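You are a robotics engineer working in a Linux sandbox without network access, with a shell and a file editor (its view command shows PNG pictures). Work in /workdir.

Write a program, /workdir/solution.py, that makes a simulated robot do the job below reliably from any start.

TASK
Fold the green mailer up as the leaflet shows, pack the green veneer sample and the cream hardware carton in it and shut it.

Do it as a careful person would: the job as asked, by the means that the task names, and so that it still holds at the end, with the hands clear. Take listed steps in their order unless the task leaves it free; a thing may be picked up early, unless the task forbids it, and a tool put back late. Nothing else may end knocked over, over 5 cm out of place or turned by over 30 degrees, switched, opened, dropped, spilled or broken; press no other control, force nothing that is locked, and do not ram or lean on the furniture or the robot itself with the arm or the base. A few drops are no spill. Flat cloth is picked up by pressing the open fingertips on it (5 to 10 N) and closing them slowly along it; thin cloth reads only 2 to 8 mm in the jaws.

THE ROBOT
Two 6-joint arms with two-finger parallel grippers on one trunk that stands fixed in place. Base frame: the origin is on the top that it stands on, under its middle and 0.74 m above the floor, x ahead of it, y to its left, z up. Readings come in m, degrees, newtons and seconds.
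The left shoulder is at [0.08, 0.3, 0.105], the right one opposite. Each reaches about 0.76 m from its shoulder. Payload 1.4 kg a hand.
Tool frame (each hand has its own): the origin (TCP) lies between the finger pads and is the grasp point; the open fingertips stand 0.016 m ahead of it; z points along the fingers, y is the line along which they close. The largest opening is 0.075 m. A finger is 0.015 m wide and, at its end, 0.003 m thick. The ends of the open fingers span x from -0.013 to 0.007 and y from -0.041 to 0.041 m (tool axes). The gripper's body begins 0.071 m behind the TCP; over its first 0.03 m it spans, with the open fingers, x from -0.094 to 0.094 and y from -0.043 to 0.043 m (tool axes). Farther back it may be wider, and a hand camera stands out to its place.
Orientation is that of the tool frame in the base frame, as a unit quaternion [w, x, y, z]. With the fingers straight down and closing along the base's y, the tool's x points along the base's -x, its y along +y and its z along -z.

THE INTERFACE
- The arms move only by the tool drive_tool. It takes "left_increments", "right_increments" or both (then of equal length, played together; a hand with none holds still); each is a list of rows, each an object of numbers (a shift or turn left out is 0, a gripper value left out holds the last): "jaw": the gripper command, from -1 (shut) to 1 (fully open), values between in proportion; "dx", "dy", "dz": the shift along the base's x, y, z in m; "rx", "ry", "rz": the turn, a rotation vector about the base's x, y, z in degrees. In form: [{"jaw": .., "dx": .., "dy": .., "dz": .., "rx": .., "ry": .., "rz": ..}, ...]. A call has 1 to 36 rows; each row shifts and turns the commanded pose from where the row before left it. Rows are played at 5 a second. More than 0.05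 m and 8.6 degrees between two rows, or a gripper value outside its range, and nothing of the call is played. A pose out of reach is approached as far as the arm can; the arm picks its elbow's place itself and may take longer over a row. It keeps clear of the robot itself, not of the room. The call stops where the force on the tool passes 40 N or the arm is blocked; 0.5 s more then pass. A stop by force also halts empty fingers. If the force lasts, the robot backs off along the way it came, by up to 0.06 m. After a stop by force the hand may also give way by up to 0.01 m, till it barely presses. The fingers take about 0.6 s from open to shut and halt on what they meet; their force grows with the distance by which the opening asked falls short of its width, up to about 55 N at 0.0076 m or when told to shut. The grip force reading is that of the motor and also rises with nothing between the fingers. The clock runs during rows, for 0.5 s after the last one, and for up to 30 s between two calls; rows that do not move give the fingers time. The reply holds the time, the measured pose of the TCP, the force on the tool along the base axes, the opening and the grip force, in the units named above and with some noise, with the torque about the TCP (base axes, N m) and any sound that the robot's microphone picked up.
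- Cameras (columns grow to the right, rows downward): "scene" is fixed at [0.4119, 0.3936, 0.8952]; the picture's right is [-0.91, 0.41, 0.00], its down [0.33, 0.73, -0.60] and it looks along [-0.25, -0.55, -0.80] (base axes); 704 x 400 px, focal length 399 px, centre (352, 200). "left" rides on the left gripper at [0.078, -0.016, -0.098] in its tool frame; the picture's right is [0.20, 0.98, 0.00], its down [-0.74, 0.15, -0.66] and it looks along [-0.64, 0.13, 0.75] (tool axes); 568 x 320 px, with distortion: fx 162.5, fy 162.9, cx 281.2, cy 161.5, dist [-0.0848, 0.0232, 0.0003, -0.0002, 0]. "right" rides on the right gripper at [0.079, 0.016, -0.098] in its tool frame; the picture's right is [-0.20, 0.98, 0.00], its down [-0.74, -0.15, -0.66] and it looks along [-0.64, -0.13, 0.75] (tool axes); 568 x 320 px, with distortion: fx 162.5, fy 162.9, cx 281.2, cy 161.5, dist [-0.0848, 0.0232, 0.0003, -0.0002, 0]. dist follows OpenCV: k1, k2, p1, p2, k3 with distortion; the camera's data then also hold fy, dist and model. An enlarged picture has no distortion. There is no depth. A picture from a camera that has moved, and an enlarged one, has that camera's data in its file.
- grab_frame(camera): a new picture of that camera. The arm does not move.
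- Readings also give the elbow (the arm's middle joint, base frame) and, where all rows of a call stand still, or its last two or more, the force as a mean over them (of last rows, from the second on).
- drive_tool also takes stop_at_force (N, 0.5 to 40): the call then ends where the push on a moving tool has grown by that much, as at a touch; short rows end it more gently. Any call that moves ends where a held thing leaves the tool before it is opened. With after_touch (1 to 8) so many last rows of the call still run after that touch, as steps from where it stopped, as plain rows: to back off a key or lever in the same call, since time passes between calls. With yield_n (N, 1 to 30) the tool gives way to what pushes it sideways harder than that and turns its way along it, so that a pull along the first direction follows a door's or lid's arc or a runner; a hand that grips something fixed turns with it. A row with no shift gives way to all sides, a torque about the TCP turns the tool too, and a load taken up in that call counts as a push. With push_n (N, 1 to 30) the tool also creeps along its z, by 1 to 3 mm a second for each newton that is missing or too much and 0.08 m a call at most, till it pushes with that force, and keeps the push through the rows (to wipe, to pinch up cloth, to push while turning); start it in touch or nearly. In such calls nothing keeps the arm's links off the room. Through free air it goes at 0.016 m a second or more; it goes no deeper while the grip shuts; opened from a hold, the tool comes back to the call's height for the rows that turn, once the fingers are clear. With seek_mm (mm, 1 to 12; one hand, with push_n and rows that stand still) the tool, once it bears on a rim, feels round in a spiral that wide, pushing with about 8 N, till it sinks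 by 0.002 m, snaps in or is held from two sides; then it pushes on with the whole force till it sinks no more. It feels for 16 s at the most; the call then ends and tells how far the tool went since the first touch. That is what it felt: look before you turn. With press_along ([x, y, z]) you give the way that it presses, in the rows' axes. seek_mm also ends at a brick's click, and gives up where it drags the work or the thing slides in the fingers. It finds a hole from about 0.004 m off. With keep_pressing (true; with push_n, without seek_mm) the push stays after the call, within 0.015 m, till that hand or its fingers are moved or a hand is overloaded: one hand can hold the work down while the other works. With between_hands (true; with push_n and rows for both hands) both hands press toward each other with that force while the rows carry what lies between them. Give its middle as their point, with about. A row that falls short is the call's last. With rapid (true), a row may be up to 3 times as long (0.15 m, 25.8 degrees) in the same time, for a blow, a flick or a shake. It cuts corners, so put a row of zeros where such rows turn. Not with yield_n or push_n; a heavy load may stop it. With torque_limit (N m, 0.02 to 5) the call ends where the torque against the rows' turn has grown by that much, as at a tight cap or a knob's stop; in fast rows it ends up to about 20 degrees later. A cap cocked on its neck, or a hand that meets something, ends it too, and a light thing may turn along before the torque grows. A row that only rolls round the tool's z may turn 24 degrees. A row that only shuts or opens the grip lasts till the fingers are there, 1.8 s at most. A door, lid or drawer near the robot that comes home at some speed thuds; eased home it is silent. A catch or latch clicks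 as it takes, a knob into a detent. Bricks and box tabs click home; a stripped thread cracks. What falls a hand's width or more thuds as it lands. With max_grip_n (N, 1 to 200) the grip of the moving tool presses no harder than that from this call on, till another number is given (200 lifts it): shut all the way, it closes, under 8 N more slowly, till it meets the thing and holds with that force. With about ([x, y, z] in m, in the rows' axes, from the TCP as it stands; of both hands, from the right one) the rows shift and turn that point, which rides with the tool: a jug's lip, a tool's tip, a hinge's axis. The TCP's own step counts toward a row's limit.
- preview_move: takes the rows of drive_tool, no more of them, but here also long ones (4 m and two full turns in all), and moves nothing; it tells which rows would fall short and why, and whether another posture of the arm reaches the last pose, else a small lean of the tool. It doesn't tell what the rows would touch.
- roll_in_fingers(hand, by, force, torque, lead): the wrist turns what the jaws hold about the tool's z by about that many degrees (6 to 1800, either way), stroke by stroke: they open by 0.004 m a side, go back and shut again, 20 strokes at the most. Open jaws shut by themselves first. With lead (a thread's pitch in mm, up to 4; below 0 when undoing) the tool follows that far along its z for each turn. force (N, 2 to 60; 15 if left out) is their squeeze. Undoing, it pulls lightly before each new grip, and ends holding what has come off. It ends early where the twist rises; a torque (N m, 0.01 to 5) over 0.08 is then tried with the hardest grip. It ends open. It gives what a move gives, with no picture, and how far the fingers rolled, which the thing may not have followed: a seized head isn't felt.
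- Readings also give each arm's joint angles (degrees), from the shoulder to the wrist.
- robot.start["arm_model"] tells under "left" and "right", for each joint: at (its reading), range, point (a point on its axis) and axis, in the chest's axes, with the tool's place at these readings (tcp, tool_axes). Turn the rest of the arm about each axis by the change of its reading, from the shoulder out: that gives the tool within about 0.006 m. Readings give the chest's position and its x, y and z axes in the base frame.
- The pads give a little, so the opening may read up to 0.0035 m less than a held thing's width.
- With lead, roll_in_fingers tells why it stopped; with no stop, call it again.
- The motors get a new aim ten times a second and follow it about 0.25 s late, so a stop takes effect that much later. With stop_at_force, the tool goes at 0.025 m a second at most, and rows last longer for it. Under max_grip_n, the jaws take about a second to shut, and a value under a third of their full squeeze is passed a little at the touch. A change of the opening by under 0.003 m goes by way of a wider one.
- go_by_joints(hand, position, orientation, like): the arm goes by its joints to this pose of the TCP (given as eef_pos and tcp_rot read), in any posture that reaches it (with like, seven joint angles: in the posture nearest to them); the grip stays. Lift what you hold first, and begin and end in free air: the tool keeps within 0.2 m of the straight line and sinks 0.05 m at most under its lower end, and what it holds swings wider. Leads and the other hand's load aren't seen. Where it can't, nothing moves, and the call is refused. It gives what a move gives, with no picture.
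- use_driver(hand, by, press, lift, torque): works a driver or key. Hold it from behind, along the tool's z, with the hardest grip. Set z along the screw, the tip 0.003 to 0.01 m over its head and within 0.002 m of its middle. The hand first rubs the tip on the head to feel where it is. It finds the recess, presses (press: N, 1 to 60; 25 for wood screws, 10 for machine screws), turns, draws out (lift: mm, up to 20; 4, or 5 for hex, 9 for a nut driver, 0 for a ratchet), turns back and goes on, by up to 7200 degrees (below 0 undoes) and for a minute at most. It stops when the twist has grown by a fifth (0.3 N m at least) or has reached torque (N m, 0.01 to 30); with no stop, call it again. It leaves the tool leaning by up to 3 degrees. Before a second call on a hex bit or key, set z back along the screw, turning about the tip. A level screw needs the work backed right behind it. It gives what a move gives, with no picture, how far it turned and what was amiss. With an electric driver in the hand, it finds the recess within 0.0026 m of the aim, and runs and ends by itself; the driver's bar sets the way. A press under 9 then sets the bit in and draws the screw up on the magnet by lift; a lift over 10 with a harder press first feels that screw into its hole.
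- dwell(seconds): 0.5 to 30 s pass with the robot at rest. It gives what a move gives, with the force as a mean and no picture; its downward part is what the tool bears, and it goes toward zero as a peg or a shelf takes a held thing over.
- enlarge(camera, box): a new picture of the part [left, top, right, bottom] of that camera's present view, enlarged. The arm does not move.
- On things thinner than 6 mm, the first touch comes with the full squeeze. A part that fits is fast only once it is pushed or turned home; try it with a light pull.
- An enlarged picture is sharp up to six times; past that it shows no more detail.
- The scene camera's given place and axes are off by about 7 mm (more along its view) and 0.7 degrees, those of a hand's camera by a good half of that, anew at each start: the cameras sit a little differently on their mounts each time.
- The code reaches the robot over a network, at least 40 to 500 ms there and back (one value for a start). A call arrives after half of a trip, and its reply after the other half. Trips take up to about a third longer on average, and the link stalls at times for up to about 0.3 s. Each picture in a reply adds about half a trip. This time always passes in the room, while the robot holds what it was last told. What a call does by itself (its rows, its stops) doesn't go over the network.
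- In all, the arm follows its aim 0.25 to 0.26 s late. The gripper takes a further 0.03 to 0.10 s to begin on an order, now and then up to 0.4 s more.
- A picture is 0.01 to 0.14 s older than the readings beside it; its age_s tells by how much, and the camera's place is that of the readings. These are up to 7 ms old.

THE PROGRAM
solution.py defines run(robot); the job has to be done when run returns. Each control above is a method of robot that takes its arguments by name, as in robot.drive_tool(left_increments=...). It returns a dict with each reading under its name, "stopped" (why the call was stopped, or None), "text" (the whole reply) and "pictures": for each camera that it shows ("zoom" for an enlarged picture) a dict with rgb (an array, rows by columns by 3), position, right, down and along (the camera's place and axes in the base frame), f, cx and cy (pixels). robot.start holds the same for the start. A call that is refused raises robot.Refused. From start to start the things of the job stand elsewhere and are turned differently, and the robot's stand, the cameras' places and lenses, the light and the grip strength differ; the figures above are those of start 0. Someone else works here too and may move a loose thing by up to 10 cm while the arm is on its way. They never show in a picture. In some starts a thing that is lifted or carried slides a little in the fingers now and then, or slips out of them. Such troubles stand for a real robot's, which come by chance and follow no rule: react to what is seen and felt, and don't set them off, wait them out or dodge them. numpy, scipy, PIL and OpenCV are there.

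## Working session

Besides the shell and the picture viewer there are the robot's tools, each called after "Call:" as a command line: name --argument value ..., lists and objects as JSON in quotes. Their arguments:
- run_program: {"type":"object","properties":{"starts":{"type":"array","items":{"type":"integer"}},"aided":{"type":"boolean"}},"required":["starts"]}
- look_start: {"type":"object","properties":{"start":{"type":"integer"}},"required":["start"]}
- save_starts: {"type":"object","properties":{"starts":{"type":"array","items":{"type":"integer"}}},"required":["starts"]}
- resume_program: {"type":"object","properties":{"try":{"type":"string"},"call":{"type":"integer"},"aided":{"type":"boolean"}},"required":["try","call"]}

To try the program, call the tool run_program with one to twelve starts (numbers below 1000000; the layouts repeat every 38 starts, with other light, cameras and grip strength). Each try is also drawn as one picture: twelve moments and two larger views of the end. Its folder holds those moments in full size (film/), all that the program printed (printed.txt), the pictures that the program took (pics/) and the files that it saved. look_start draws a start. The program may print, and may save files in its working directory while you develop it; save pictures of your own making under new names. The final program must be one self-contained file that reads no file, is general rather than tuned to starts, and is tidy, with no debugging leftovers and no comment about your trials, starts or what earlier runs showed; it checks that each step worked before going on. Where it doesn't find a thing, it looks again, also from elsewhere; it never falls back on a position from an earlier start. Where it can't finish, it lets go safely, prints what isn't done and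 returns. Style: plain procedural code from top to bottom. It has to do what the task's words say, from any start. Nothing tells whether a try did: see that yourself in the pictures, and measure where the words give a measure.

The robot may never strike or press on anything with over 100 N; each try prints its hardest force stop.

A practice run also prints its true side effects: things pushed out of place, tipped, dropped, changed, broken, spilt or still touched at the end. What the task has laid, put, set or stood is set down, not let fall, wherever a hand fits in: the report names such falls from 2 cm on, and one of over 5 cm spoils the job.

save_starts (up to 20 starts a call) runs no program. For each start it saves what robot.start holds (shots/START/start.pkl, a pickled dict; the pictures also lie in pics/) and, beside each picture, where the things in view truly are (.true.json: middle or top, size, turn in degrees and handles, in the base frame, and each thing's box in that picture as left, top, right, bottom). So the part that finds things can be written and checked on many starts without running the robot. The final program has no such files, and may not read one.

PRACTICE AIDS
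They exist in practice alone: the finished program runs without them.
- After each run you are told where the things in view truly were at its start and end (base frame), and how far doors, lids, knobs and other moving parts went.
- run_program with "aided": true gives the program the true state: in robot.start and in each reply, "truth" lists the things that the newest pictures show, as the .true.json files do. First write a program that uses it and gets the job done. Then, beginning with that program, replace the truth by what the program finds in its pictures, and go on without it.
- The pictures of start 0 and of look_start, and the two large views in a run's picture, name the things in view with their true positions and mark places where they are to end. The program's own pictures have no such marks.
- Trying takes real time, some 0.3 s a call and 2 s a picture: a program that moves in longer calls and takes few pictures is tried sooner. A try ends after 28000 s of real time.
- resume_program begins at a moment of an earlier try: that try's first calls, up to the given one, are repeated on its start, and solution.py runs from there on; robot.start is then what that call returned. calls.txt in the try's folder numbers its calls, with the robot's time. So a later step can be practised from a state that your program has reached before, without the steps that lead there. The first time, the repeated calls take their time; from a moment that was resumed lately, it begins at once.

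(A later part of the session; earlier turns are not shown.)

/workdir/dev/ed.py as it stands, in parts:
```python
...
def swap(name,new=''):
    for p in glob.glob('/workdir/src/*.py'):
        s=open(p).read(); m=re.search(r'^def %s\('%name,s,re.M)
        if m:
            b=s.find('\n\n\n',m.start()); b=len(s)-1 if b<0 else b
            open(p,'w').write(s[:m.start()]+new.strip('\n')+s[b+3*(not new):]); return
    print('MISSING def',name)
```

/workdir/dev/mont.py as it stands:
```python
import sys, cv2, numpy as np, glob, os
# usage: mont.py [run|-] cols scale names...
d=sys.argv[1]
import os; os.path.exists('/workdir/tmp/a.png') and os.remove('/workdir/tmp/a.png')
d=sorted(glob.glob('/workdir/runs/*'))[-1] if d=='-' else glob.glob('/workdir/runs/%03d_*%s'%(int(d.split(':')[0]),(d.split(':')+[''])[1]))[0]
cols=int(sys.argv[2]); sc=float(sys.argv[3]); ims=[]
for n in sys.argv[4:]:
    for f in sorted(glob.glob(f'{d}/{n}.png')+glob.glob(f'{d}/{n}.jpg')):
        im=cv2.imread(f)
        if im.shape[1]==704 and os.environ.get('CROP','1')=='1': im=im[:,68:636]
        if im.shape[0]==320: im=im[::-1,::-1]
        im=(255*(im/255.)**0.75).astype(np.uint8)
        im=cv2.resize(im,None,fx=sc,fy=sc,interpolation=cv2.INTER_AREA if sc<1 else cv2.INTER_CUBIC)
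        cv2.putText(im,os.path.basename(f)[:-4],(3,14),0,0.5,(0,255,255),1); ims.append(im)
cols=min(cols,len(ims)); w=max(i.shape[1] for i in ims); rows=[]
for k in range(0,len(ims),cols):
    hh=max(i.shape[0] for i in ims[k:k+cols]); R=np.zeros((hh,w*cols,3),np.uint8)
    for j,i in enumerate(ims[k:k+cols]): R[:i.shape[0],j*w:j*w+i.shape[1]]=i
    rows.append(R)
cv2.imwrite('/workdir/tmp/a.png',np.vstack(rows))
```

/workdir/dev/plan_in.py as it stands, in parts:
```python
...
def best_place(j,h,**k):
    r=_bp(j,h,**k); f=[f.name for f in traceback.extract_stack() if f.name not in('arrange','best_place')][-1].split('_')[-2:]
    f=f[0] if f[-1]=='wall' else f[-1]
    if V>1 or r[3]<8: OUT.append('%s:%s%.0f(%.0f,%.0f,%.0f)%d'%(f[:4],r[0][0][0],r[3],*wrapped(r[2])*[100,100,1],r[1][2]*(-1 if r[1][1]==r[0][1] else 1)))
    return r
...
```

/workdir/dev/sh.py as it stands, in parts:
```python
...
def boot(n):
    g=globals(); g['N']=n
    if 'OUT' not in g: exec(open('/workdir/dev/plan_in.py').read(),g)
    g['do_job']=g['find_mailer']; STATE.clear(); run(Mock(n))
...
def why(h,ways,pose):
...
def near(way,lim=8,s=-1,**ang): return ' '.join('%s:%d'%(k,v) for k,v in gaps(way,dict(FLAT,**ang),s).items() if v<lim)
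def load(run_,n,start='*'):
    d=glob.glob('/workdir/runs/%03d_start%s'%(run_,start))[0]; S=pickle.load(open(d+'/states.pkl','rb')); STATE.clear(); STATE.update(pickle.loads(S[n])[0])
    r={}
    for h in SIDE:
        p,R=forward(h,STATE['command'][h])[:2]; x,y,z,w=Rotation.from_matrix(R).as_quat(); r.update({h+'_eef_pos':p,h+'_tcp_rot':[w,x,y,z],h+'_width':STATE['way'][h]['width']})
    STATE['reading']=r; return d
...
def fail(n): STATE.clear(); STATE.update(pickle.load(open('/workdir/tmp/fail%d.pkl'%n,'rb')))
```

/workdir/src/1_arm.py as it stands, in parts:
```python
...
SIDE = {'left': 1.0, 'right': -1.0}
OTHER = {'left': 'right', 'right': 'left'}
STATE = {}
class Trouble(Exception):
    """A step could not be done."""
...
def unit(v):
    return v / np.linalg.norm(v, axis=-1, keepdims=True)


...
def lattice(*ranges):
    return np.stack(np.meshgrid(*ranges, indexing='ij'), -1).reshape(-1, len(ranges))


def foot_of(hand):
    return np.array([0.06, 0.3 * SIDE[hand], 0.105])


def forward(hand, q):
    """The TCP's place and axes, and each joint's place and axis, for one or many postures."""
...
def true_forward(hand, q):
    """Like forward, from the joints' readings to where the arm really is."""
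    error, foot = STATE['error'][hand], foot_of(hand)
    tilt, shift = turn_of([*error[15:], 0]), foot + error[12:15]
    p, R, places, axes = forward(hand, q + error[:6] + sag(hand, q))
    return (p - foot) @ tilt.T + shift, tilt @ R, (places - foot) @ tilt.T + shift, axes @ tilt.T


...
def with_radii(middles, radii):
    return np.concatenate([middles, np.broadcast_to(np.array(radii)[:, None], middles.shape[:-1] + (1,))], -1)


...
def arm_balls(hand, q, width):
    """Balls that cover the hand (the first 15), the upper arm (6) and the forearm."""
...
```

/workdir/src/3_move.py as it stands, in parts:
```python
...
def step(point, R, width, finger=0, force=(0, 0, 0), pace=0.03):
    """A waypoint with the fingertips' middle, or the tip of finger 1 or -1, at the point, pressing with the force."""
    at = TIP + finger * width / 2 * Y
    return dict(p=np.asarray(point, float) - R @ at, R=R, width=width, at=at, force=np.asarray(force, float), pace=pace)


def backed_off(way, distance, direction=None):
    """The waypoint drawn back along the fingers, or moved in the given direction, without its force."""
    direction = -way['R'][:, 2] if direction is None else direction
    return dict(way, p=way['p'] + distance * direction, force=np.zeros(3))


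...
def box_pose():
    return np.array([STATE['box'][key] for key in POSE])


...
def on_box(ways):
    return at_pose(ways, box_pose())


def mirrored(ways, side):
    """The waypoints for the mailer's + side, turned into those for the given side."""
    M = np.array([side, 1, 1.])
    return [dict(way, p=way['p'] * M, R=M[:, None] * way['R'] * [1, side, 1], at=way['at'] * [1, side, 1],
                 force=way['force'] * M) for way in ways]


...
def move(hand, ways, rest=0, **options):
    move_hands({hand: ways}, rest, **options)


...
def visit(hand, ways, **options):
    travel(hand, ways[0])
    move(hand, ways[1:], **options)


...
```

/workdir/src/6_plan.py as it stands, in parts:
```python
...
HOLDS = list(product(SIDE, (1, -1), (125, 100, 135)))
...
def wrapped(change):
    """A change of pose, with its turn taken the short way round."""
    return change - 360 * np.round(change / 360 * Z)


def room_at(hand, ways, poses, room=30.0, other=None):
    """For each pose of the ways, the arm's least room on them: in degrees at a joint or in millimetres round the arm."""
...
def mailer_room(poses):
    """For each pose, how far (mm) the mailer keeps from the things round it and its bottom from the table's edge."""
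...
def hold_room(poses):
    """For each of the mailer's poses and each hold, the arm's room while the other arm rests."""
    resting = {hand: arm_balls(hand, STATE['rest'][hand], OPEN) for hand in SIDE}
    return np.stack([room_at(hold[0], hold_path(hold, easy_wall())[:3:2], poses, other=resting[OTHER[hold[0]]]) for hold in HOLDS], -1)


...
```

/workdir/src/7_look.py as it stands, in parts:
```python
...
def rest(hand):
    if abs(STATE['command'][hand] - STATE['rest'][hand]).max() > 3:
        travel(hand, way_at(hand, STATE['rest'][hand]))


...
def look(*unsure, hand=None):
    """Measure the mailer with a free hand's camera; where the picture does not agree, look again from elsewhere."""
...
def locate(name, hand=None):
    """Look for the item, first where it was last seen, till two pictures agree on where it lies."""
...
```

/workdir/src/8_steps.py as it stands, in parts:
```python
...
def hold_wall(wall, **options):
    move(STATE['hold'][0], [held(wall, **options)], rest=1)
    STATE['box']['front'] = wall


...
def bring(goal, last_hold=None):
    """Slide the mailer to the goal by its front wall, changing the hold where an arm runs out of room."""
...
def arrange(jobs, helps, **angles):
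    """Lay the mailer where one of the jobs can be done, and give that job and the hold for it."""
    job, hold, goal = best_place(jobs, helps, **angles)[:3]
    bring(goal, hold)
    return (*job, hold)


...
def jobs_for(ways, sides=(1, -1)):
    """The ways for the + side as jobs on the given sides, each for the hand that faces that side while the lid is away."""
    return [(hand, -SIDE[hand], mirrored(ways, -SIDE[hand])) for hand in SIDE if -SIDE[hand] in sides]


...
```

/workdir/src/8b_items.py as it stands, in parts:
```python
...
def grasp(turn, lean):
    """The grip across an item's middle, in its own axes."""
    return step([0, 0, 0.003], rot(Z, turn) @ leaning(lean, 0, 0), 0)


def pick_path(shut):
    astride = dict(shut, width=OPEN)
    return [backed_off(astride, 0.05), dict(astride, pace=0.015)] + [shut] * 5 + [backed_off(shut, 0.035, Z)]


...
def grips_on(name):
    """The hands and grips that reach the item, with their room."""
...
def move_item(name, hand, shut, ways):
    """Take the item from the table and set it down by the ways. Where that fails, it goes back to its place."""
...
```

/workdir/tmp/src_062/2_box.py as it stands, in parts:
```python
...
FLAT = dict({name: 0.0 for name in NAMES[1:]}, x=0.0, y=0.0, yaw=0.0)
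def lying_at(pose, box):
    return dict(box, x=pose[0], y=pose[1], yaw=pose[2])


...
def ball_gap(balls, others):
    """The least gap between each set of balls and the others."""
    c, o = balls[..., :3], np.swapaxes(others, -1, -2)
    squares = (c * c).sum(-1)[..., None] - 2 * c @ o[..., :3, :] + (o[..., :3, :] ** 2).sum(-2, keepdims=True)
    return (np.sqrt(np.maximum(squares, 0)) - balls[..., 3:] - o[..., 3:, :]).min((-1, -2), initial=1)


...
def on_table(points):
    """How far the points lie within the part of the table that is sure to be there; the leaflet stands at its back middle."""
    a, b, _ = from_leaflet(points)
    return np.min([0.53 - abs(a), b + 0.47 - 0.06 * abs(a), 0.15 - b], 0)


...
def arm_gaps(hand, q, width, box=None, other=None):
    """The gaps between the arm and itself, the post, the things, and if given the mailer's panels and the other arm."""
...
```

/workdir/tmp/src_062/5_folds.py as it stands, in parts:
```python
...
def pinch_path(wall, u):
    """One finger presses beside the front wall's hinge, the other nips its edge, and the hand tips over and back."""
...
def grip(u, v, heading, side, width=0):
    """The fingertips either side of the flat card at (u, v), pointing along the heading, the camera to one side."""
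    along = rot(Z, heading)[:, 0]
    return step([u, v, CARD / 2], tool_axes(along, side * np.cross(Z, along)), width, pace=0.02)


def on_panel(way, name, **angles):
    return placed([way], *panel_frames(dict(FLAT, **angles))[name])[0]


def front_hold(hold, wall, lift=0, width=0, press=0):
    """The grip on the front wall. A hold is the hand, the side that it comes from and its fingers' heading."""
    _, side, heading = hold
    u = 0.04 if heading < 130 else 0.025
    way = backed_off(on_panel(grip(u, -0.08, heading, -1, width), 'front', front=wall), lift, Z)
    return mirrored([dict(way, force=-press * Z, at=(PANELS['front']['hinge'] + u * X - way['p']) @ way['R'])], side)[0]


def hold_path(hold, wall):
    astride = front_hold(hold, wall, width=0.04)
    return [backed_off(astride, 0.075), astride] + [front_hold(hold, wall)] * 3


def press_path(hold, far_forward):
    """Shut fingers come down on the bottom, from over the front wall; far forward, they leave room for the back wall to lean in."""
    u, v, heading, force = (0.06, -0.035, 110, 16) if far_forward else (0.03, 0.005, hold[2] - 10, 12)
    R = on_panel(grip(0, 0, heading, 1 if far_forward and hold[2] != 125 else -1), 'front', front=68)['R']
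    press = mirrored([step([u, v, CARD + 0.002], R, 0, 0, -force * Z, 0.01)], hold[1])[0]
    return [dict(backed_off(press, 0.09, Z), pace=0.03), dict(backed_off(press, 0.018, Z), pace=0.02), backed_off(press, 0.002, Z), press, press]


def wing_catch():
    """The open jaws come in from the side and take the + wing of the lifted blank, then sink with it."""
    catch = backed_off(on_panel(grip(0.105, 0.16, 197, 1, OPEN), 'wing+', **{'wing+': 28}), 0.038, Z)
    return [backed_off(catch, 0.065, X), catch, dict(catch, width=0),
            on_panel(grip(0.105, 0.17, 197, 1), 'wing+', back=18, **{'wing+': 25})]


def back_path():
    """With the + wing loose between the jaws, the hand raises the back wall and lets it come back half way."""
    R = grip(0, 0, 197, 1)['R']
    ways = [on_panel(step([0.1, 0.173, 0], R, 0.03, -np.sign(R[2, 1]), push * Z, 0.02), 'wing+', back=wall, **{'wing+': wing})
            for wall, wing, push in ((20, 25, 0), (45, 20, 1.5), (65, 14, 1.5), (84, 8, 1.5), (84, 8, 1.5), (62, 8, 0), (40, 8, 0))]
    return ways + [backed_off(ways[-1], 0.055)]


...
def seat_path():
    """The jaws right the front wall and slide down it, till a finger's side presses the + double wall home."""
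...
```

```bash
cd /workdir && ./lg 63 2 v | tr ';' '\n' | grep -A3 -B2 'TROUBLE#\(97\|115\)' | cut -c1-200 | tr '\n' ';'; cat runs/063_start2/printed.txt | head -5; cat > tmp/a.py <<'E'
exec(open('dev/sh.py').read())
for st,n,h in ((0,70,'right'),(2,115,'left'),(2,112,'left'),(2,113,'left'),(2,114,'left')):
    load(63,n,st); q=STATE['command'][h]; print(st,n,q.round(),(1000*arm_gaps(h,q,STATE['way'][h]['width'])).round(),true_forward(h,q)[0])
    B=arm_balls(h,q,STATE['way'][h]['width']); d=np.linalg.norm(B[:15,None,:3]-B[15:21,:3],axis=-1)-B[:15,None,3]-B[15:21,3]; print('  own',np.unravel_index(d.argmin(),d.shape))
E
python3 tmp/a.py; grep -l "robot's body" runs/*/log.txt runs/*/printed.txt | tr '\n' ' '
```

```text
 loc#97 v [26 -23 46] e [-3 3 -4];;TROUBLE#97 the left arm cannot reach a pose move_item>visit>travel>play; state ; loc#102 v [26 -23 51] e [-0 1 1]; loc#105 v [26 -23 47] e [-3 3 -2];--; .115 mo730 l[-1 -1 -3]F[1 0 -1]w52 ;;TROUBLE#115 the left arm cannot reach a pose move_item>visit>travel>play; state ; loc#140 v [-5 45 1] e [0 2 1]; .143 ta444 l[-1 0 3]F[1 0 2]w2 F=68;Put aside (veneer sample): the veneer sample is not in the jaws.
Put aside (veneer sample): the left arm cannot reach a pose.
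Put aside (veneer sample): the left arm cannot reach a pose.
Raise back wall (back): the front wall is not in the jaws.
0 70 [ 63.   2. 141.  41. 142.   0.] [  9.  44. 179.  98.  41. 105.] [ 0.247 -0.197  0.032]
  own (np.int64(14), np.int64(0))
2 115 [-88. -25. 148.  55. 121. -90.] [ 25.  75. 109. 136.  39.  63.] [-0.05   0.449  0.061]
  own (np.int64(9), np.int64(0))
2 112 [-88. -25. 149.  55. 121. -90.] [ 25.  57. 109. 132.  39.  48.] [-0.05   0.449  0.059]
  own (np.int64(9), np.int64(0))
2 113 [-88. -25. 149.  55. 121. -90.] [ 25.  57. 109. 132.  39.  48.] [-0.05   0.449  0.059]
  own (np.int64(9), np.int64(0))
2 114 [-88. -25. 149.  55. 121. -90.] [ 25.  57. 109. 132.  39.  48.] [-0.05   0.449  0.059]
  own (np.int64(9), np.int64(0))
runs/031_start26/log.txt runs/045_start26/log.txt runs/063_start0/log.txt runs/063_start2/log.txt 
```

```bash
cd /workdir && grep -h "robot's body" runs/0{31,45}*/log.txt runs/063_start2/log.txt | cut -c1-200; ./lg 63 2 v | tr ';' '\n' | grep  '^ \.\(10[6-9]\|11\)' | cut -c1-100 | tr '\n' ';'; cat > tmp/a.py <<'E'
exec(open('dev/sh.py').read())
import json
for st in (0,2,4,26):
    r=63 if st!=26 else 55
    d=glob.glob('runs/%03d_start%d'%(r,st))[0]; S=pickle.load(open(d+'/states.pkl','rb')); L=[]
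    for n in S:
        if n<30: continue
        STATE.update(pickle.loads(S[n])[0])
        for h in SIDE:
            q=STATE['command'][h]; g=1000*arm_gaps(h,q,STATE['way'][h]['width']); B=arm_balls(h,q,STATE['way'][h]['width']); dd=np.linalg.norm(B[:15,None,:3]-B[15:20,:3],axis=-1)-B[:15,None,3]-B[15:20,3]
            L.append((int(g[0]),h[0],*[int(v) for v in np.unravel_index(dd.argmin(),dd.shape)]))
    print(st,sorted(set(L))[:8])
load(63,112,2); q=STATE['command']['left']; B=arm_balls('left',q,.052); print(((B[[3,7,8,9,11,14,15,16,26],:3]-foot_of('left'))*1000).round())
E
python3 tmp/a.py; python3 dev/mont.py 63:2 2 1 t115 film/04 2>&1 | tail -1; ls runs/063_start2/film | tr '\n' ' '; sed -n 110,112p runs/063_start2/calls.txt
```

```text
  ! 90 right hand out of reach, approached as far as the arm can: row 3 (row 3: the arm would meet the robot's body; short by 0.013 m and 0.0 degrees)
  ! 261 left hand out of reach, approached as far as the arm can: row 4 (row 4: the arm would meet the robot's body; short by 0.005 m and 0.0 degrees)
  ! 112 left hand out of reach, approached as far as the arm can: row 1 (row 1: the arm would meet the robot's body; short by 0.017 m and 0.0 degrees)
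 .107 mo719 l[-1 -1 2]F[1 -1 0]w52 ; .108 mo724 l[1 -1 -2]F[-3 0 -1]w52 ; .110 ca711 l[-1 1 -9]F[0 0 -1]w52 ; .115 mo730 l[-1 -1 -3]F[1 0 -1]w52 ;0 [(9, 'r', 14, 0), (10, 'r', 14, 0), (11, 'r', 14, 0), (12, 'r', 14, 0), (17, 'l', 7, 0), (18, 'r', 14, 0), (20, 'r', 14, 0), (21, 'r', 14, 0)]
2 [(9, 'l', 14, 0), (14, 'l', 14, 0), (18, 'l', 14, 0), (24, 'l', 9, 0), (26, 'l', 9, 0), (27, 'l', 8, 0), (27, 'l', 14, 0), (28, 'l', 14, 0)]
4 [(-10, 'r', 14, 0), (3, 'r', 14, 0), (6, 'r', 14, 0), (17, 'r', 2, 0), (22, 'r', 14, 0), (24, 'r', 14, 0), (25, 'r', 14, 2), (26, 'l', 10, 0)]
26 [(14, 'l', 6, 0), (28, 'l', 8, 0), (31, 'l', 2, 0), (33, 'l', 8, 0), (37, 'r', 8, 0), (38, 'l', 11, 0), (39, 'r', 11, 0), (40, 'l', 8, 0)]
[[ -26.  178.  -36.]
 [ -26.  120.  -36.]
 [ -47.  149.   16.]
 [ -16.  149.   -1.]
 [   9.  149.   77.]
 [-131.  133.   87.]
 [   7.   23.   -1.]
 [   6.    1.   48.]
 [  11.  214.   77.]]
00_0s.png 01_19s.png 02_49s.png 03_78s.png 04_111s.png 05_136s.png 06_184s.png 07_223s.png 08_278s.png 09_332s.png 10_413s.png 11_491s.png 110 263.4 s drive_tool
111 269.2 s drive_tool
112 270.0 s drive_tool
```

```bash
cd /workdir && python3 -c "
from PIL import Image
a=Image.open('runs/063_start2/film/08_278s.png'); print(a.size); b=Image.open('runs/063_start2/film/09_332s.png')
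c=Image.new('RGB',(a.width*2,a.height)); c.paste(a,(0,0)); c.paste(b,(a.width,0)); c.save('tmp/a.png')"
```

```text
(640, 400)
```

View /workdir/tmp/a.png

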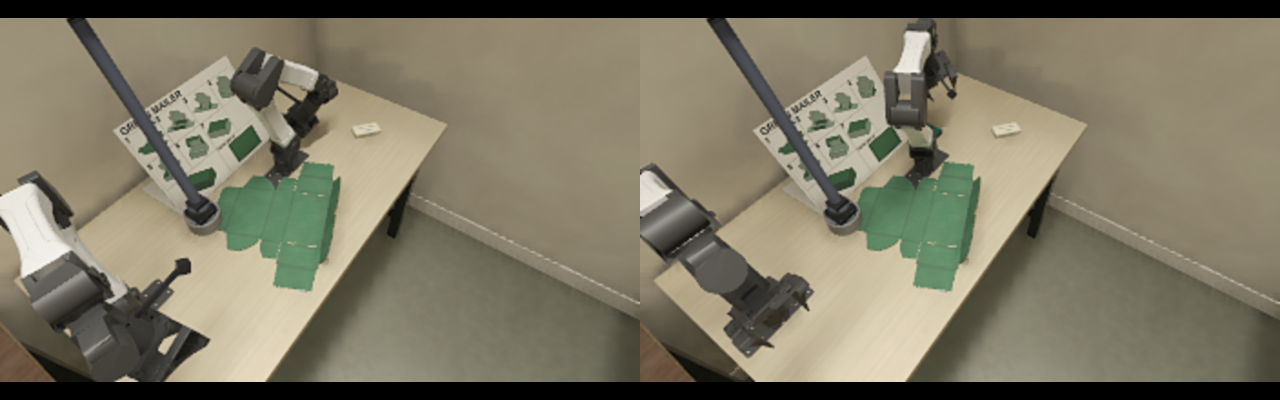

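```bash
cd /workdir && cat > tmp/a.py <<'E'
exec(open('dev/sh.py').read())
def fg(h,q,w):
    B=arm_balls(h,q,w)[:15]; c=B[:,:3]-foot_of(h)*[1,1,0]; d=np.linalg.norm(c-np.clip(c,[0,-.065,.015],[0,.065,.015]),axis=1)-B[:,3]-.05
    return int(1000*d.min()),int(d.argmin()),tuple(int(v) for v in 1000*c[d.argmin()])
for st in (0,2,4,26):
    r=63 if st!=26 else 55
    d=glob.glob('runs/%03d_start%d'%(r,st))[0]; S=pickle.load(open(d+'/states.pkl','rb')); L={}
    for n in S:
        if n<30: continue
        STATE.update(pickle.loads(S[n])[0])
        for h in SIDE: L.setdefault(fg(h,STATE['command'][h],STATE['way'][h]['width']),n)
    print(st,sorted(L.items())[:4])
E
python3 tmp/a.py
```

```text
0 [((22, 14, (68, 69, 82)), 57), ((26, 14, (68, 68, 88)), 69), ((28, 9, (-91, 118, 84)), 94), ((28, 14, (70, 67, 89)), 72)]
2 [((4, 7, (-26, 120, 69)), 112), ((4, 7, (-25, 119, 69)), 116), ((25, 7, (-26, 145, 72)), 115), ((26, 7, (-29, 146, 70)), 111)]
4 [((10, 7, (9, -125, 77)), 205), ((10, 14, (78, 81, 41)), 296), ((20, 14, (40, 133, 67)), 181), ((20, 14, (48, 129, 64)), 234)]
26 [((26, 9, (-61, 148, 84)), 89), ((28, 7, (-38, 123, 93)), 90), ((41, 5, (-72, 132, 61)), 86), ((45, 5, (-72, 132, 69)), 87)]
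```

```bash
cd /workdir
./ed <<'E'
sub('8_',"visit(hand, on_box(ways[:4]), max_grip_n=200)\n    hold_wall(89, press=10)\n    move(hand, on_box(ways[4:5]))","visit(hand, on_box(ways[:5]), max_grip_n=200)\n    hold_wall(89, press=10)\n    move(hand, on_box(ways[5:6]))",
 "on_box(ways[5:-len(seat_path())])","on_box(ways[6:-len(seat_path())])",
 "force=-8 * Z, pace=0.02)) for","force=-5 * Z, pace=0.02)) for",
 """    visit(hand, [backed_off(first, 0.04), backed_off(first, 0.008), dict(first, pace=0.004), last, backed_off(last, 0), backed_off(last, 0.04)])
""","""    pull = press['force'] + 4 * unit(last['p'] - first['p'])
    visit(hand, [backed_off(first, 0.04), backed_off(first, 0.008), dict(first, pace=0.004), dict(first, force=pull), dict(last, force=pull),
                 last, backed_off(last, 0), backed_off(last, 0.04)])
""","""    STATE['box'] = lying_at(goal, STATE['box'])
    look(hand=hand)
""","""    STATE.update(box=lying_at(goal, STATE['box']), worker=hand)
""","rooms - 3 * shifts.any(1)","rooms - 4 * shifts.any(1)")
sub('2_',"foot = [[*foot_of(hand)[:2], 0.03, 0.045]]","foot = with_radii(foot_of(hand) + lattice([0], [-0.065, 0, 0.065], [-0.09]), [0.05, 0.06, 0.05])",
 "ball_gap(balls[..., :15, :], np.array(foot))","ball_gap(balls[..., :15, :], foot)")
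sub('5_',"(65, 14, 1.5), (84, 8, 1.5), (84, 8, 1.5), (62, 8, 0), (40, 8, 0)","(70, 14, 1.5), (97, 8, 1.5), (97, 8, 1.5), (70, 8, 0), (44, 8, 0)")
sub('8_',"STATE['box'][name] = 27","STATE['box'][name] = 35")
sub('8b',"""    locate(name)
    floor""","""    if name not in STATE['items']:
        locate(name)
    floor""","""        rest(OTHER[hand])
        locate(name, hand)
        move_item(name, hand, shut, at""","""        rest(OTHER[hand])
        move_item(name, hand, shut, at""")
E
cat > tmp/a.py <<'E'
exec(open('dev/sh.py').read())
src=open('src/5_folds.py').read()
for st,n in ((0,136),(4,217),(2,195)):
    load(63,n,st); STATE['box']=lying_at(box_pose(),dict(FLAT,front=62))
    for top in (84,97,108,118):
        exec(src.replace('(97, 8','(%d, 8'%top))
        try: r=best_place(jobs_for(wing_catch()+back_path()),back_wall_help); print(st,top,r[0][0],r[1],r[2],'%.0f'%r[3],why(r[0][0],r[0][2],r[2]))
        except Trouble: print(st,top,'-')
E
python3 tmp/a.py
```

```text
0 84 left ('right', 1, 125) [  0.242  -0.07  -65.603] 13 15J3@7 21J5@11 40table@7
0 97 left ('right', 1, 125) [  0.242  -0.07  -65.603] 13 15J3@7 21J5@11 40table@7
0 108 left ('right', 1, 125) [  0.242  -0.07  -65.603] 13 15J3@7 21J5@11 40table@7
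0 118 left ('right', 1, 125) [  0.242  -0.07  -65.603] 13 15J3@7 21J5@11 40table@7
4 84 right ('left', -1, 125) [  0.286  -0.064 239.981] 13 15J5@10 15J4@0 16J3@7
4 97 right ('left', -1, 125) [  0.286  -0.064 239.981] 13 15J5@10 15J4@0 16J3@7
4 108 right ('left', -1, 125) [  0.286  -0.064 239.981] 13 15J5@10 15J4@0 16J3@7
4 118 right ('left', -1, 125) [  0.286  -0.064 239.981] 13 15J5@10 15J4@0 16J3@7
2 84 right ('left', -1, 125) [  0.287   0.106 259.539] 13 19J5@11 34J3@7 41table@7
2 97 right ('left', -1, 125) [  0.287   0.106 259.539] 13 19J5@11 34J3@7 41table@7
2 108 right ('left', -1, 125) [  0.287   0.106 259.539] 13 19J5@11 34J3@7 41table@7
2 118 right ('left', -1, 125) [  0.287   0.106 259.539] 13 19J5@11 34J3@7 41table@7Traceback (most recent call last):
  File "<stdin>", line 2, in <module>
  File "/workdir/dev/ed.py", line 5, in sub
    p=_f(k); s=open(p).read()
  File "/workdir/dev/ed.py", line 3, in _f
    def _f(k): return glob.glob('/workdir/src/%s_*.py'%k)[0] if len(str(k))<3 else '/workdir/'+k
                      ~~~~~~~~~~~~~~~~~~~~~~~~~~~~~~~~~~~^^^
IndexError: list index out of range
```

```bash
cd /workdir && ./ed <<'E'
sub('8',"visit(hand, on_box(ways[:4]), max_grip_n=200)\n    hold_wall(89, press=10)\n    move(hand, on_box(ways[4:5]))","visit(hand, on_box(ways[:5]), max_grip_n=200)\n    hold_wall(89, press=10)\n    move(hand, on_box(ways[5:6]))",
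 "on_box(ways[5:-len(seat_path())])","on_box(ways[6:-len(seat_path())])",
 "force=-8 * Z, pace=0.02)) for","force=-5 * Z, pace=0.02)) for",
 """    visit(hand, [backed_off(first, 0.04), backed_off(first, 0.008), dict(first, pace=0.004), last, backed_off(last, 0), backed_off(last, 0.04)])
""","""    pull = press['force'] + 4 * unit(last['p'] - first['p'])
    visit(hand, [backed_off(first, 0.04), backed_off(first, 0.008), dict(first, pace=0.004), dict(first, force=pull), dict(last, force=pull),
                 last, backed_off(last, 0), backed_off(last, 0.04)])
""","""    STATE['box'] = lying_at(goal, STATE['box'])
    look(hand=hand)
""","""    STATE.update(box=lying_at(goal, STATE['box']), worker=hand)
""","rooms - 3 * shifts.any(1)","rooms - 4 * shifts.any(1)")
sub('2',"foot = [[*foot_of(hand)[:2], 0.03, 0.045]]","foot = with_radii(foot_of(hand) + lattice([0], [-0.065, 0, 0.065], [-0.09]), [0.05, 0.06, 0.05])",
 "ball_gap(balls[..., :15, :], np.array(foot))","ball_gap(balls[..., :15, :], foot)")
sub('5',"(65, 14, 1.5), (84, 8, 1.5), (84, 8, 1.5), (62, 8, 0), (40, 8, 0)","(70, 14, 1.5), (97, 8, 1.5), (97, 8, 1.5), (70, 8, 0), (44, 8, 0)")
sub('8',"STATE['box'][name] = 27","STATE['box'][name] = 35")
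sub('8b',"""    locate(name)
    floor""","""    if name not in STATE['items']:
        locate(name)
    floor""","""        rest(OTHER[hand])
        locate(name, hand)
        move_item(name, hand, shut, at""","""        rest(OTHER[hand])
        move_item(name, hand, shut, at""")
E
cat > tmp/a.py <<'E'
exec(open('dev/sh.py').read())
src=open('src/5_folds.py').read()
for st,n in ((0,136),(2,195)):
    load(63,n,st); STATE['box']=lying_at(box_pose(),dict(FLAT,front=62))
    for top in (97,108,118):
        exec(src.replace('(97, 8','(%d, 8'%top))
        try: r=best_place(jobs_for(wing_catch()+back_path()),back_wall_help); print(st,top,r[0][0],r[1],r[2],'%.0f'%r[3],why(r[0][0],r[0][2],r[2]))
        except Trouble: print(st,top,'-')
for b in (90,97,104,110,116):
  print(b,[near(press_path(('right',1,125),f)[-1],20,front=60,back=b,lid=12,**{'wing+':0}) for f in (0,1)])
E
python3 tmp/a.py
```

```text
0 97 left ('right', 1, 125) [  0.242  -0.07  -65.603] 13 12J3@7 23J5@11 40table@7
0 108 left ('right', 1, 125) [  0.285  -0.09  -72.   ] 13 13J3@7 21J5@11 29table@7
0 118 left ('right', 1, 100) [  0.225  -0.075 -60.   ] 13 13J3@7 15post@7 16table@7
2 97 right ('left', -1, 125) [  0.287   0.106 259.539] 13 21J5@11 25J3@7 41table@7
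2 108 right ('left', -1, 125) [  0.287   0.106 259.539] 13 18J3@7 21J5@11 29table@7
2 118 right ('left', -1, 125) [  0.287   0.106 259.539] 12 11J3@7 16table@7 21J5@11
90 ['base:-1 front:18 table:0', 'base:0 front:3 front ear+:3 table:0']
97 ['base:-1 front:18 lid:18 table:0', 'base:0 front:3 front ear+:3 table:0']
104 ['base:-1 front:18 lid:2 tuck:1 wing+:8 table:0', 'base:0 front:3 front ear+:3 table:0']
110 ['base:-1 front:18 lid:-1 tuck:-20 wing+:0 table:0', 'base:0 front:3 tuck:15 front ear+:3 table:0']
116 ['base:-1 front:18 lid:-18 tuck:-42 wing+:-5 table:0', 'base:0 front:3 lid:3 tuck:-6 front ear+:3 wing+:11 table:0']
```

```bash
cd /workdir && cat > tmp/a.py <<'E'
exec(open('dev/sh.py').read())
src=open('src/5_folds.py').read()
for st in sys.argv[1:]:
    boot(int(st)); STATE['box']=lying_at(box_pose(),dict(FLAT,front=62)); STATE['items']={}
    for top,far in ((84,0),(97,0),(116,1)):
        exec(src.replace('(97, 8','(%d, 8'%top))
        try: r=best_place(jobs_for(wing_catch()+back_path()),lambda hold,side:[front_hold(hold,52,.13)]+press_path(hold,far)); print(st,top,r[0][0][0],*r[1][1:],wrapped(r[2]),'%.0f'%r[3],end=' | ')
        except Trouble: print(st,top,'-',end=' | ')
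    print(STATE['leaflet'])
E
(python3 tmp/a.py 0 2 26 3 6 & python3 tmp/a.py 4 12 27 14 25; wait) | grep -v mailer | sed 's/  */ /g'
```

```text
0 84 l 1 125 [ 0.27 -0.12 -78. ] 13 | 0 97 l 1 125 [ 0.27 -0.12 -78. ] 13 | 0 116 l 1 125 [ 0.27 -0.12 -78. ] 12 | [-0.117 -0.101 98.7 ]
2 84 r -1 125 [ 0.285 0.135 -96. ] 13 | 2 97 r -1 125 [ 0.285 0.135 -96. ] 13 | 2 116 r -1 125 [ 0.285 0.135 -96. ] 13 | [-0.09 0.178 91.5 ]
26 84 l 1 125 [ 0.255 -0.03 -66. ] 13 | 26 97 l 1 125 [ 0.255 -0.015 -78. ] 13 | 26 116 l 1 125 [ 0.33 -0.09 -78. ] 13 | [-0.079 -0.082 91.8 ]
3 84 l -1 100 [ 0.33 -0.42 -54. ] 12 | 3 97 - | 3 116 - | [ 0.424 -0.071 -45. ]
6 84 l -1 100 [ 0.33 -0.42 -54. ] 13 | 6 97 - | 6 116 - | [ 0.472 -0.121 -46.2 ]
4 84 r -1 125 [ 0.285 -0.06 -120. ] 13 | 4 97 l 1 125 [ 0.27 -0.12 -78. ] 13 | 4 116 l 1 125 [ 0.27 -0.12 -78. ] 12 | [-0.11 -0.218 92.1 ]
12 84 l -1 100 [ 0.33 -0.405 -48. ] 13 | 12 97 - | 12 116 - | [ 0.387 -0.043 -39. ]
27 84 l -1 100 [ 0.345 -0.42 -48. ] 13 | 27 97 - | 27 116 - | [ 0.443 -0.085 -42. ]
14 84 l -1 100 [ 0.315 -0.42 -48. ] 9 | 14 97 - | 14 116 - | [ 0.422 0.05 -90. ]
25 84 r 1 100 [ 0.33 0.39 -132. ] 13 | 25 97 - | 25 116 - | [ 0.402 0.028 -135. ]
```

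```bash
cd /workdir && cat > tmp/a.py <<'E'
import json,glob
L=[]
for n in range(38):
    T={}
    for f in glob.glob('shots/%d/pics/*.true.json'%n):
        d=json.load(open(f)); d=d if isinstance(d,list) else d.get('things',d)
        for x in d: T[x['name']]=x
    l=[v for k,v in T.items() if 'leaflet' in k]; m=T.get('green mailer')
    L.append((round(l[0]['yaw']) if l else 999,n,[round(100*c) for c in (l[0].get('centre') or l[0].get('top'))[:2]] if l else '',[round(100*c) for c in m['centre'][:2]]+[round(m['yaw'])] if m else ''))
print(' '.join(('#%d:%d%s%s'%(n,y,a,b)).replace(' ','') for y,n,a,b in sorted(L)))
E
python3 tmp/a.py; cat dev/plan.py dev/plan_in.py | cut -c1-220
```

```text
#25:-135[47,-4][24,27,-146] #14:-90[52,5][18,-4,23] #7:-49[52,-4][16,-18,-14] #3:-45[49,0][24,-38,-10] #37:-43[57,-7][24,-37,-35] #27:-42[51,-1][23,-29,-37] #12:-39[45,3][30,-37,-30] #0:999[22,-16,63] #1:999[20,-10,83] #2:999[26,20,115] #4:999[23,-22,127] #5:999[23,-8,98] #6:999[28,-36,-12] #8:999[23,-31,92] #9:999[23,-16,-157] #10:999[25,-14,79] #11:999[25,-36,-47] #13:999[23,-25,100] #15:999[24,-32,-41] #16:999[22,-15,102] #17:999[30,20,56] #18:999[22,-18,94] #19:999[20,21,97] #20:999[25,-15,82] #21:999[23,20,106] #22:999[23,-30,90] #23:999[24,-14,79] #24:999[17,-11,57] #26:999[25,-2,49] #28:999[21,-20,79] #29:999[20,15,116] #30:999[21,20,73] #31:999[24,28,88] #32:999[21,-15,102] #33:999[34,-24,68] #34:999[22,-18,74] #35:999[21,13,101] #36:999[28,-20,69]
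"""planning-only dry run: python3 dev/plan.py starts..."""
import os; os.environ["OMP_NUM_THREADS"]=os.environ["OPENBLAS_NUM_THREADS"]="1"
import sys,glob,time,traceback,pickle
sys.path.insert(0,'/workdir/dev'); from mock import Mock
def dry(n):
    g={}
    for f in sorted(glob.glob('/workdir/src/*.py')): exec(compile(open(f).read(),f,'exec'),g)
    exec(compile(open('/workdir/dev/plan_in.py').read(),'/workdir/dev/plan_in.py','exec'),g); m=Mock(n); g['N']=n; t=time.time()
    try: g['run'](m); e='OK'
    except Exception as x: e='FAIL '+repr(x)[:70]+' '+'>'.join('%s:%d'%(f.name,f.lineno) for f in traceback.extract_tb(x.__traceback__)[3:])
    print(n,e,'sim%.0f calls%d cpu%.0f looks%d'%(m.t,m.calls,time.time()-t,g['L'][0]),*g['OUT'],flush=True)
if __name__=='__main__':
    from multiprocessing import Pool
    Pool(2).map(dry,[int(a) for a in sys.argv[1:]],1)
import json,pickle,traceback,os
OUT=[]; L=[0]; V=int(os.environ.get('V',1))
def truth():
    return {t['name']:t for c in ('left','right','scene') for t in json.load(open(f'/workdir/shots/{N}/pics/000_{c}.true.json'))['things']}
def find_mailer():
    T=truth(); m=T['green mailer']; t=T.get('leaflet')
    STATE['camera']={k:view_of(k,p) for k,p in STATE['robot'].start['pictures'].items()}
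    STATE.update(box=lying_at([*m['centre'][:2],m['yaw']],FLAT),places=[],leaflet=np.r_[t['centre'][:2]-0.0965*rot(Z,t['yaw'])[:2,1],t['yaw']] if t else pickle.load(open('/workdir/tmp/leaf.pkl','rb'))[N])
    for h in SIDE: choose_rest(h); rest(h)
    for h in SIDE: calibrate(h,1); rest(h)
def calibrate(hand,n):
    q=mailer_views(hand); go_to_best(hand,q,np.zeros(len(q)))
def look(*u,hand=None):
    hand=OTHER[STATE['hold'][0]] if STATE['hold'] else hand or nearer_hand(box_pose()); L[0]+=1
    q=mailer_views(hand); go_to_best(hand,q,-abs(q-STATE['command'][hand]).max(1,initial=0))
def opening(h): return max(STATE['reading'][h+'_width'],0.05 if any(f.name=='move_item' for f in traceback.extract_stack(limit=7)) else 0.009 if any(f.name in('lock_wall','fold_wing') for f in traceback.extract_stack(lim
_bp=best_place
def best_place(j,h,**k):
    r=_bp(j,h,**k); f=[f.name for f in traceback.extract_stack() if f.name not in('arrange','best_place')][-1].split('_')[-2:]
    f=f[0] if f[-1]=='wall' else f[-1]
    if V>1 or r[3]<8: OUT.append('%s:%s%.0f(%.0f,%.0f,%.0f)%d'%(f[:4],r[0][0][0],r[3],*wrapped(r[2])*[100,100,1],r[1][2]*(-1 if r[1][1]==r[0][1] else 1)))
    return r
def fold(action,name,least=None,tries=4):
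    for _ in range(tries):
        action(name); look(hand=STATE['worker'])
        if not least: STATE['locked'].append(name)
        if STATE['box'][name]>=(least or 0): return
    raise Trouble('loop '+name)
def lies_in_mailer(*a): return True
def attempt(f,*a): f(*a); return True
_dj=do_job
def do_job():
    try: _dj()
    except Trouble as e: pickle.dump({k:v for k,v in STATE.items() if k!='robot'},open('/workdir/tmp/fail%d.pkl'%N,'wb')); raise RuntimeError(str(e)).with_traceback(e.__traceback__)
_drag=drag
def drag(g): OUT.append('drag(%.0f,%.0f)'%tuple(100*(g-box_pose())[:2])); _drag(g)
def locate(name,hand=None):
    t=truth()[{'v':'green ','h':'cream '}[name[0]]+name]; p=STATE['items'].setdefault(name,np.r_[t['centre'][:2],t['yaw']]); hand=hand or nearer_hand(p); release(); q=viewpoints(hand,p*[1,1,0],.33,55); go_to_best(hand,q,
_mi=move_item
def move_item(n,h,s,w):
    if V>1: OUT.append('%s:%s(%.0f,%.0f)>(%.0f,%.0f)l%d'%(n[0],h[0],*100*STATE['items'][n][:2],*100*w[0]['p'][:2],-np.degrees(np.arcsin(s['R'][2,0]))))
    _mi(n,h,s,w)
```

```bash
cd /workdir && ./ed <<'E'
swap('back_path','''def back_path(top):
    """With the + wing loose between the jaws, the hand raises the back wall to the top angle and lets it come back half way."""
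    R = grip(0, 0, 197, 1)['R']
    stages = (20, 25, 0), (45, 20, 1.5), (0.76 * top, 14, 1.5), (top, 8, 1.5), (top, 8, 1.5), (0.75 * top, 8, 0), (0.48 * top, 8, 0)
    ways = [on_panel(step([0.1, 0.173, 0], R, 0.03, -np.sign(R[2, 1]), push * Z, 0.02), 'wing+', back=wall, **{'wing+': wing})
            for wall, wing, push in stages]
    return ways + [backed_off(ways[-1], 0.055)]
''')
swap('back_wall_help','''def back_wall_place():
    """How far the back wall can be folded by its wing, and the job, the hold and the mailer's pose for that."""
    for top in (116, 97, 90, 84):
        with suppress(Trouble):
            return top, *best_place(jobs_for(wing_catch() + back_path(top)),
                                    lambda hold, side: [front_hold(hold, 52, 0.13)] + press_path(hold, top > 100))[:3]
    raise Trouble('there is no place where the back wall can be raised')
''')
sub('8',"""    hand, side, ways, hold = arrange(jobs_for(wing_catch() + back_path()), back_wall_help)
""","""    top, (hand, side, ways), hold, goal = back_wall_place()
    bring(goal, hold)
""","press = on_box(press_path(hold, False))","press = on_box(press_path(hold, top > 100))","STATE['box'][name] = 35","STATE['box'][name] = 0.8 * top - 41")
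sub('9',"hold, goal = best_place(jobs_for(wing_catch() + back_path()), back_wall_help)[1:3]","hold, goal = back_wall_place()[2:]")
E
python3 dev/plan.py 1 17 18 20 21 22 23 24 28 29 30 31 32 34 35 36 2>&1 | grep -v '^The mailer' | cut -c1-250
```

```text
1 OK sim658 calls232 cpu25 looks38
17 OK sim669 calls238 cpu32 looks41
20 FAIL RuntimeError('there is no place where both hands reach the mailer') do_job:33>do_job:79>pack:45>attempt:30>put_in:105>arrange:56>best_place:19>best_place:83 sim460 calls174 cpu22 looks28
21 FAIL RuntimeError('no hand reaches the front wall') do_job:33>do_job:56>fold:25>raise_front_wall:104 sim23 calls10 cpu1 looks0
18 OK sim706 calls250 cpu39 looks41 drag(2,2)
22 OK sim691 calls246 cpu30 looks42 drag(8,10)
23 FAIL RuntimeError('there is no place where both hands reach the mailer') do_job:33>do_job:79>pack:45>attempt:30>put_in:105>arrange:56>best_place:19>best_place:83 sim479 calls180 cpu25 looks29
24 OK sim687 calls245 cpu29 looks41
28 OK sim636 calls225 cpu32 looks38 drag(6,4)
30 OK sim676 calls244 cpu33 looks39 drag(6,-8)
29 OK sim705 calls255 cpu52 looks42 drag(2,-2)
31 OK sim656 calls226 cpu30 looks38 drag(6,-10)
32 OK sim673 calls246 cpu37 looks41
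34 FAIL RuntimeError('there is no place where both hands reach the mailer') do_job:33>do_job:76>fold:25>roll_first_wall:196>arrange:56>best_place:19>best_place:83 sim426 calls165 cpu35 looks34
36 FAIL RuntimeError('the right arm cannot reach a pose') do_job:33>do_job:62>bring:45>take_hold:31>visit:185>travel:180>play:102 sim128 calls50 cpu9 looks8 drag(-2,6)
35 OK sim677 calls240 cpu31 looks39
```

```bash
cd /workdir && cat > tmp/a.py <<'E'
exec(open('dev/sh.py').read())
for n in (20,23):
    fail(n); print(n,STATE['items'],STATE['packed'],[(k[0],grips_on(k)) for k in list(STATE['items'])][0 if not STATE['packed'] else -1],STATE['leaflet'])
fail(21); print(21,box_pose(),STATE['items'],STATE['leaflet'])
sh=lattice(*[np.arange(-12,13)*.02]*2,[0]); P=box_pose()+sh; path=pinch_path(0,.03)
r=np.max([room_at(h,mirrored(path,s),P) for h in SIDE for s in(1,-1)],0); hr=hold_room(P).max(1); m=mailer_room(P)
for i in np.argsort(-np.minimum(r,hr))[:5]: print(sh[i],'%.0f %.0f %.0f'%(r[i],hr[i],m[i]),end=';')
print(r[312],hr[312])
fail(34); print(34,box_pose(),STATE['items'],STATE['leaflet'],on_table(np.array([[.28,0,0],[.34,0,0]])))
fail(36); print(36,box_pose(),STATE['items'],STATE['leaflet'],hold_room(box_pose()[None]))
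E
python3 tmp/a.py | sed 's/  */ /g; s/np.float64//g; s/array//g'
```

```text
20 {'hardware carton': ([ 0.003, 0.111, 27. ])} ['veneer sample'] ('h', []) [-0.12 -0.151 87.6 ]
23 {'hardware carton': ([ 0.056, 0.147, -107. ])} ['veneer sample'] ('h', []) [-0.08 -0.158 83.1 ]
21 [ 0.234 0.199 106. ] {'veneer sample': ([ 0.158, -0.056, -103. ]), 'hardware carton': ([ 0.043, 0.47 , -25. ])} [-0.082 0.259 99.9 ]
[-0.06 -0.12 0. ] 20 27 -45;[-0.04 -0.1 0. ] 19 23 -47;[-0.04 -0.12 0. ] 19 27 -36;[-0.02 -0.08 0. ] 19 19 -27;[-0.02 -0.1 0. ] 18 22 -30;12.365209667084969 2.147732731724531
34 [ 0.195 0.03 -30. ] {'veneer sample': ([ 0.101, -0.622, 65. ]), 'hardware carton': ([-0.09, 0.36, 45. ])} [-0.185 -0.121 94.5 ] [-0.008 -0.067]
36 [ 0.324 -0.076 193.234] {'veneer sample': ([ 0.109, -0.647, 31. ]), 'hardware carton': ([ -0.03, -0.48, 135. ])} [-0.064 -0.204 82.8 ] [[30. 30. 26.729 0. 0. 0. 17.257 0. 11.224 0. 0. 0. ]]
```

```bash
cd /workdir && cat > tmp/a.py <<'E'
exec(open('dev/sh.py').read())
for n in (20,23):
    fail(n); pose=STATE['items'].pop('hardware carton')
    for t in (0,180):
        print(n,t,' | '.join(why('left',pick_path(grasp(t,l)),pose) for l in (-30,0,30)))
fail(36); print(STATE['hold'],STATE['box']['front'],STATE['command'])
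for h in HOLDS[6:9]: print(why(h[0],hold_path(h,68),box_pose()))
E
python3 tmp/a.py | sed 's/  */ /g; s/np.float64//g; s/array//g'
```

```text
20 0 -34leaf@0 -18post@1 7J4@0 | -17post@1 25J4@0 39table@1 | -12post@1 25J3@1 30own@7
20 180 10own@0 17J3@1 24post@1 | -4J6@1 -1post@0 22own@0 | -31J6@0 -13post@0 1leaf@1
23 0 -70own@0 -24foot@1 0J6@1 | -39J6@1 -25own@1 15post@1 | -52J6@0 -43post@0 21own@1
23 180 -57post@0 6J4@0 21leaf@1 | -26own@1 -19post@0 23J4@0 | -61own@7 -23foot@1 15J3@1
None 60 {'left': ([ 0. , -35. , 105. , 75.011, 90. , 0. ]), 'right': ([ 47.529, -7.456, 111.184, 56.526, 84.029, -29.425])}
17post@0 20J4@0 40table@0
-3J4@0 40table@0 86post@1
11post@0 17table@1 31J4@0
```

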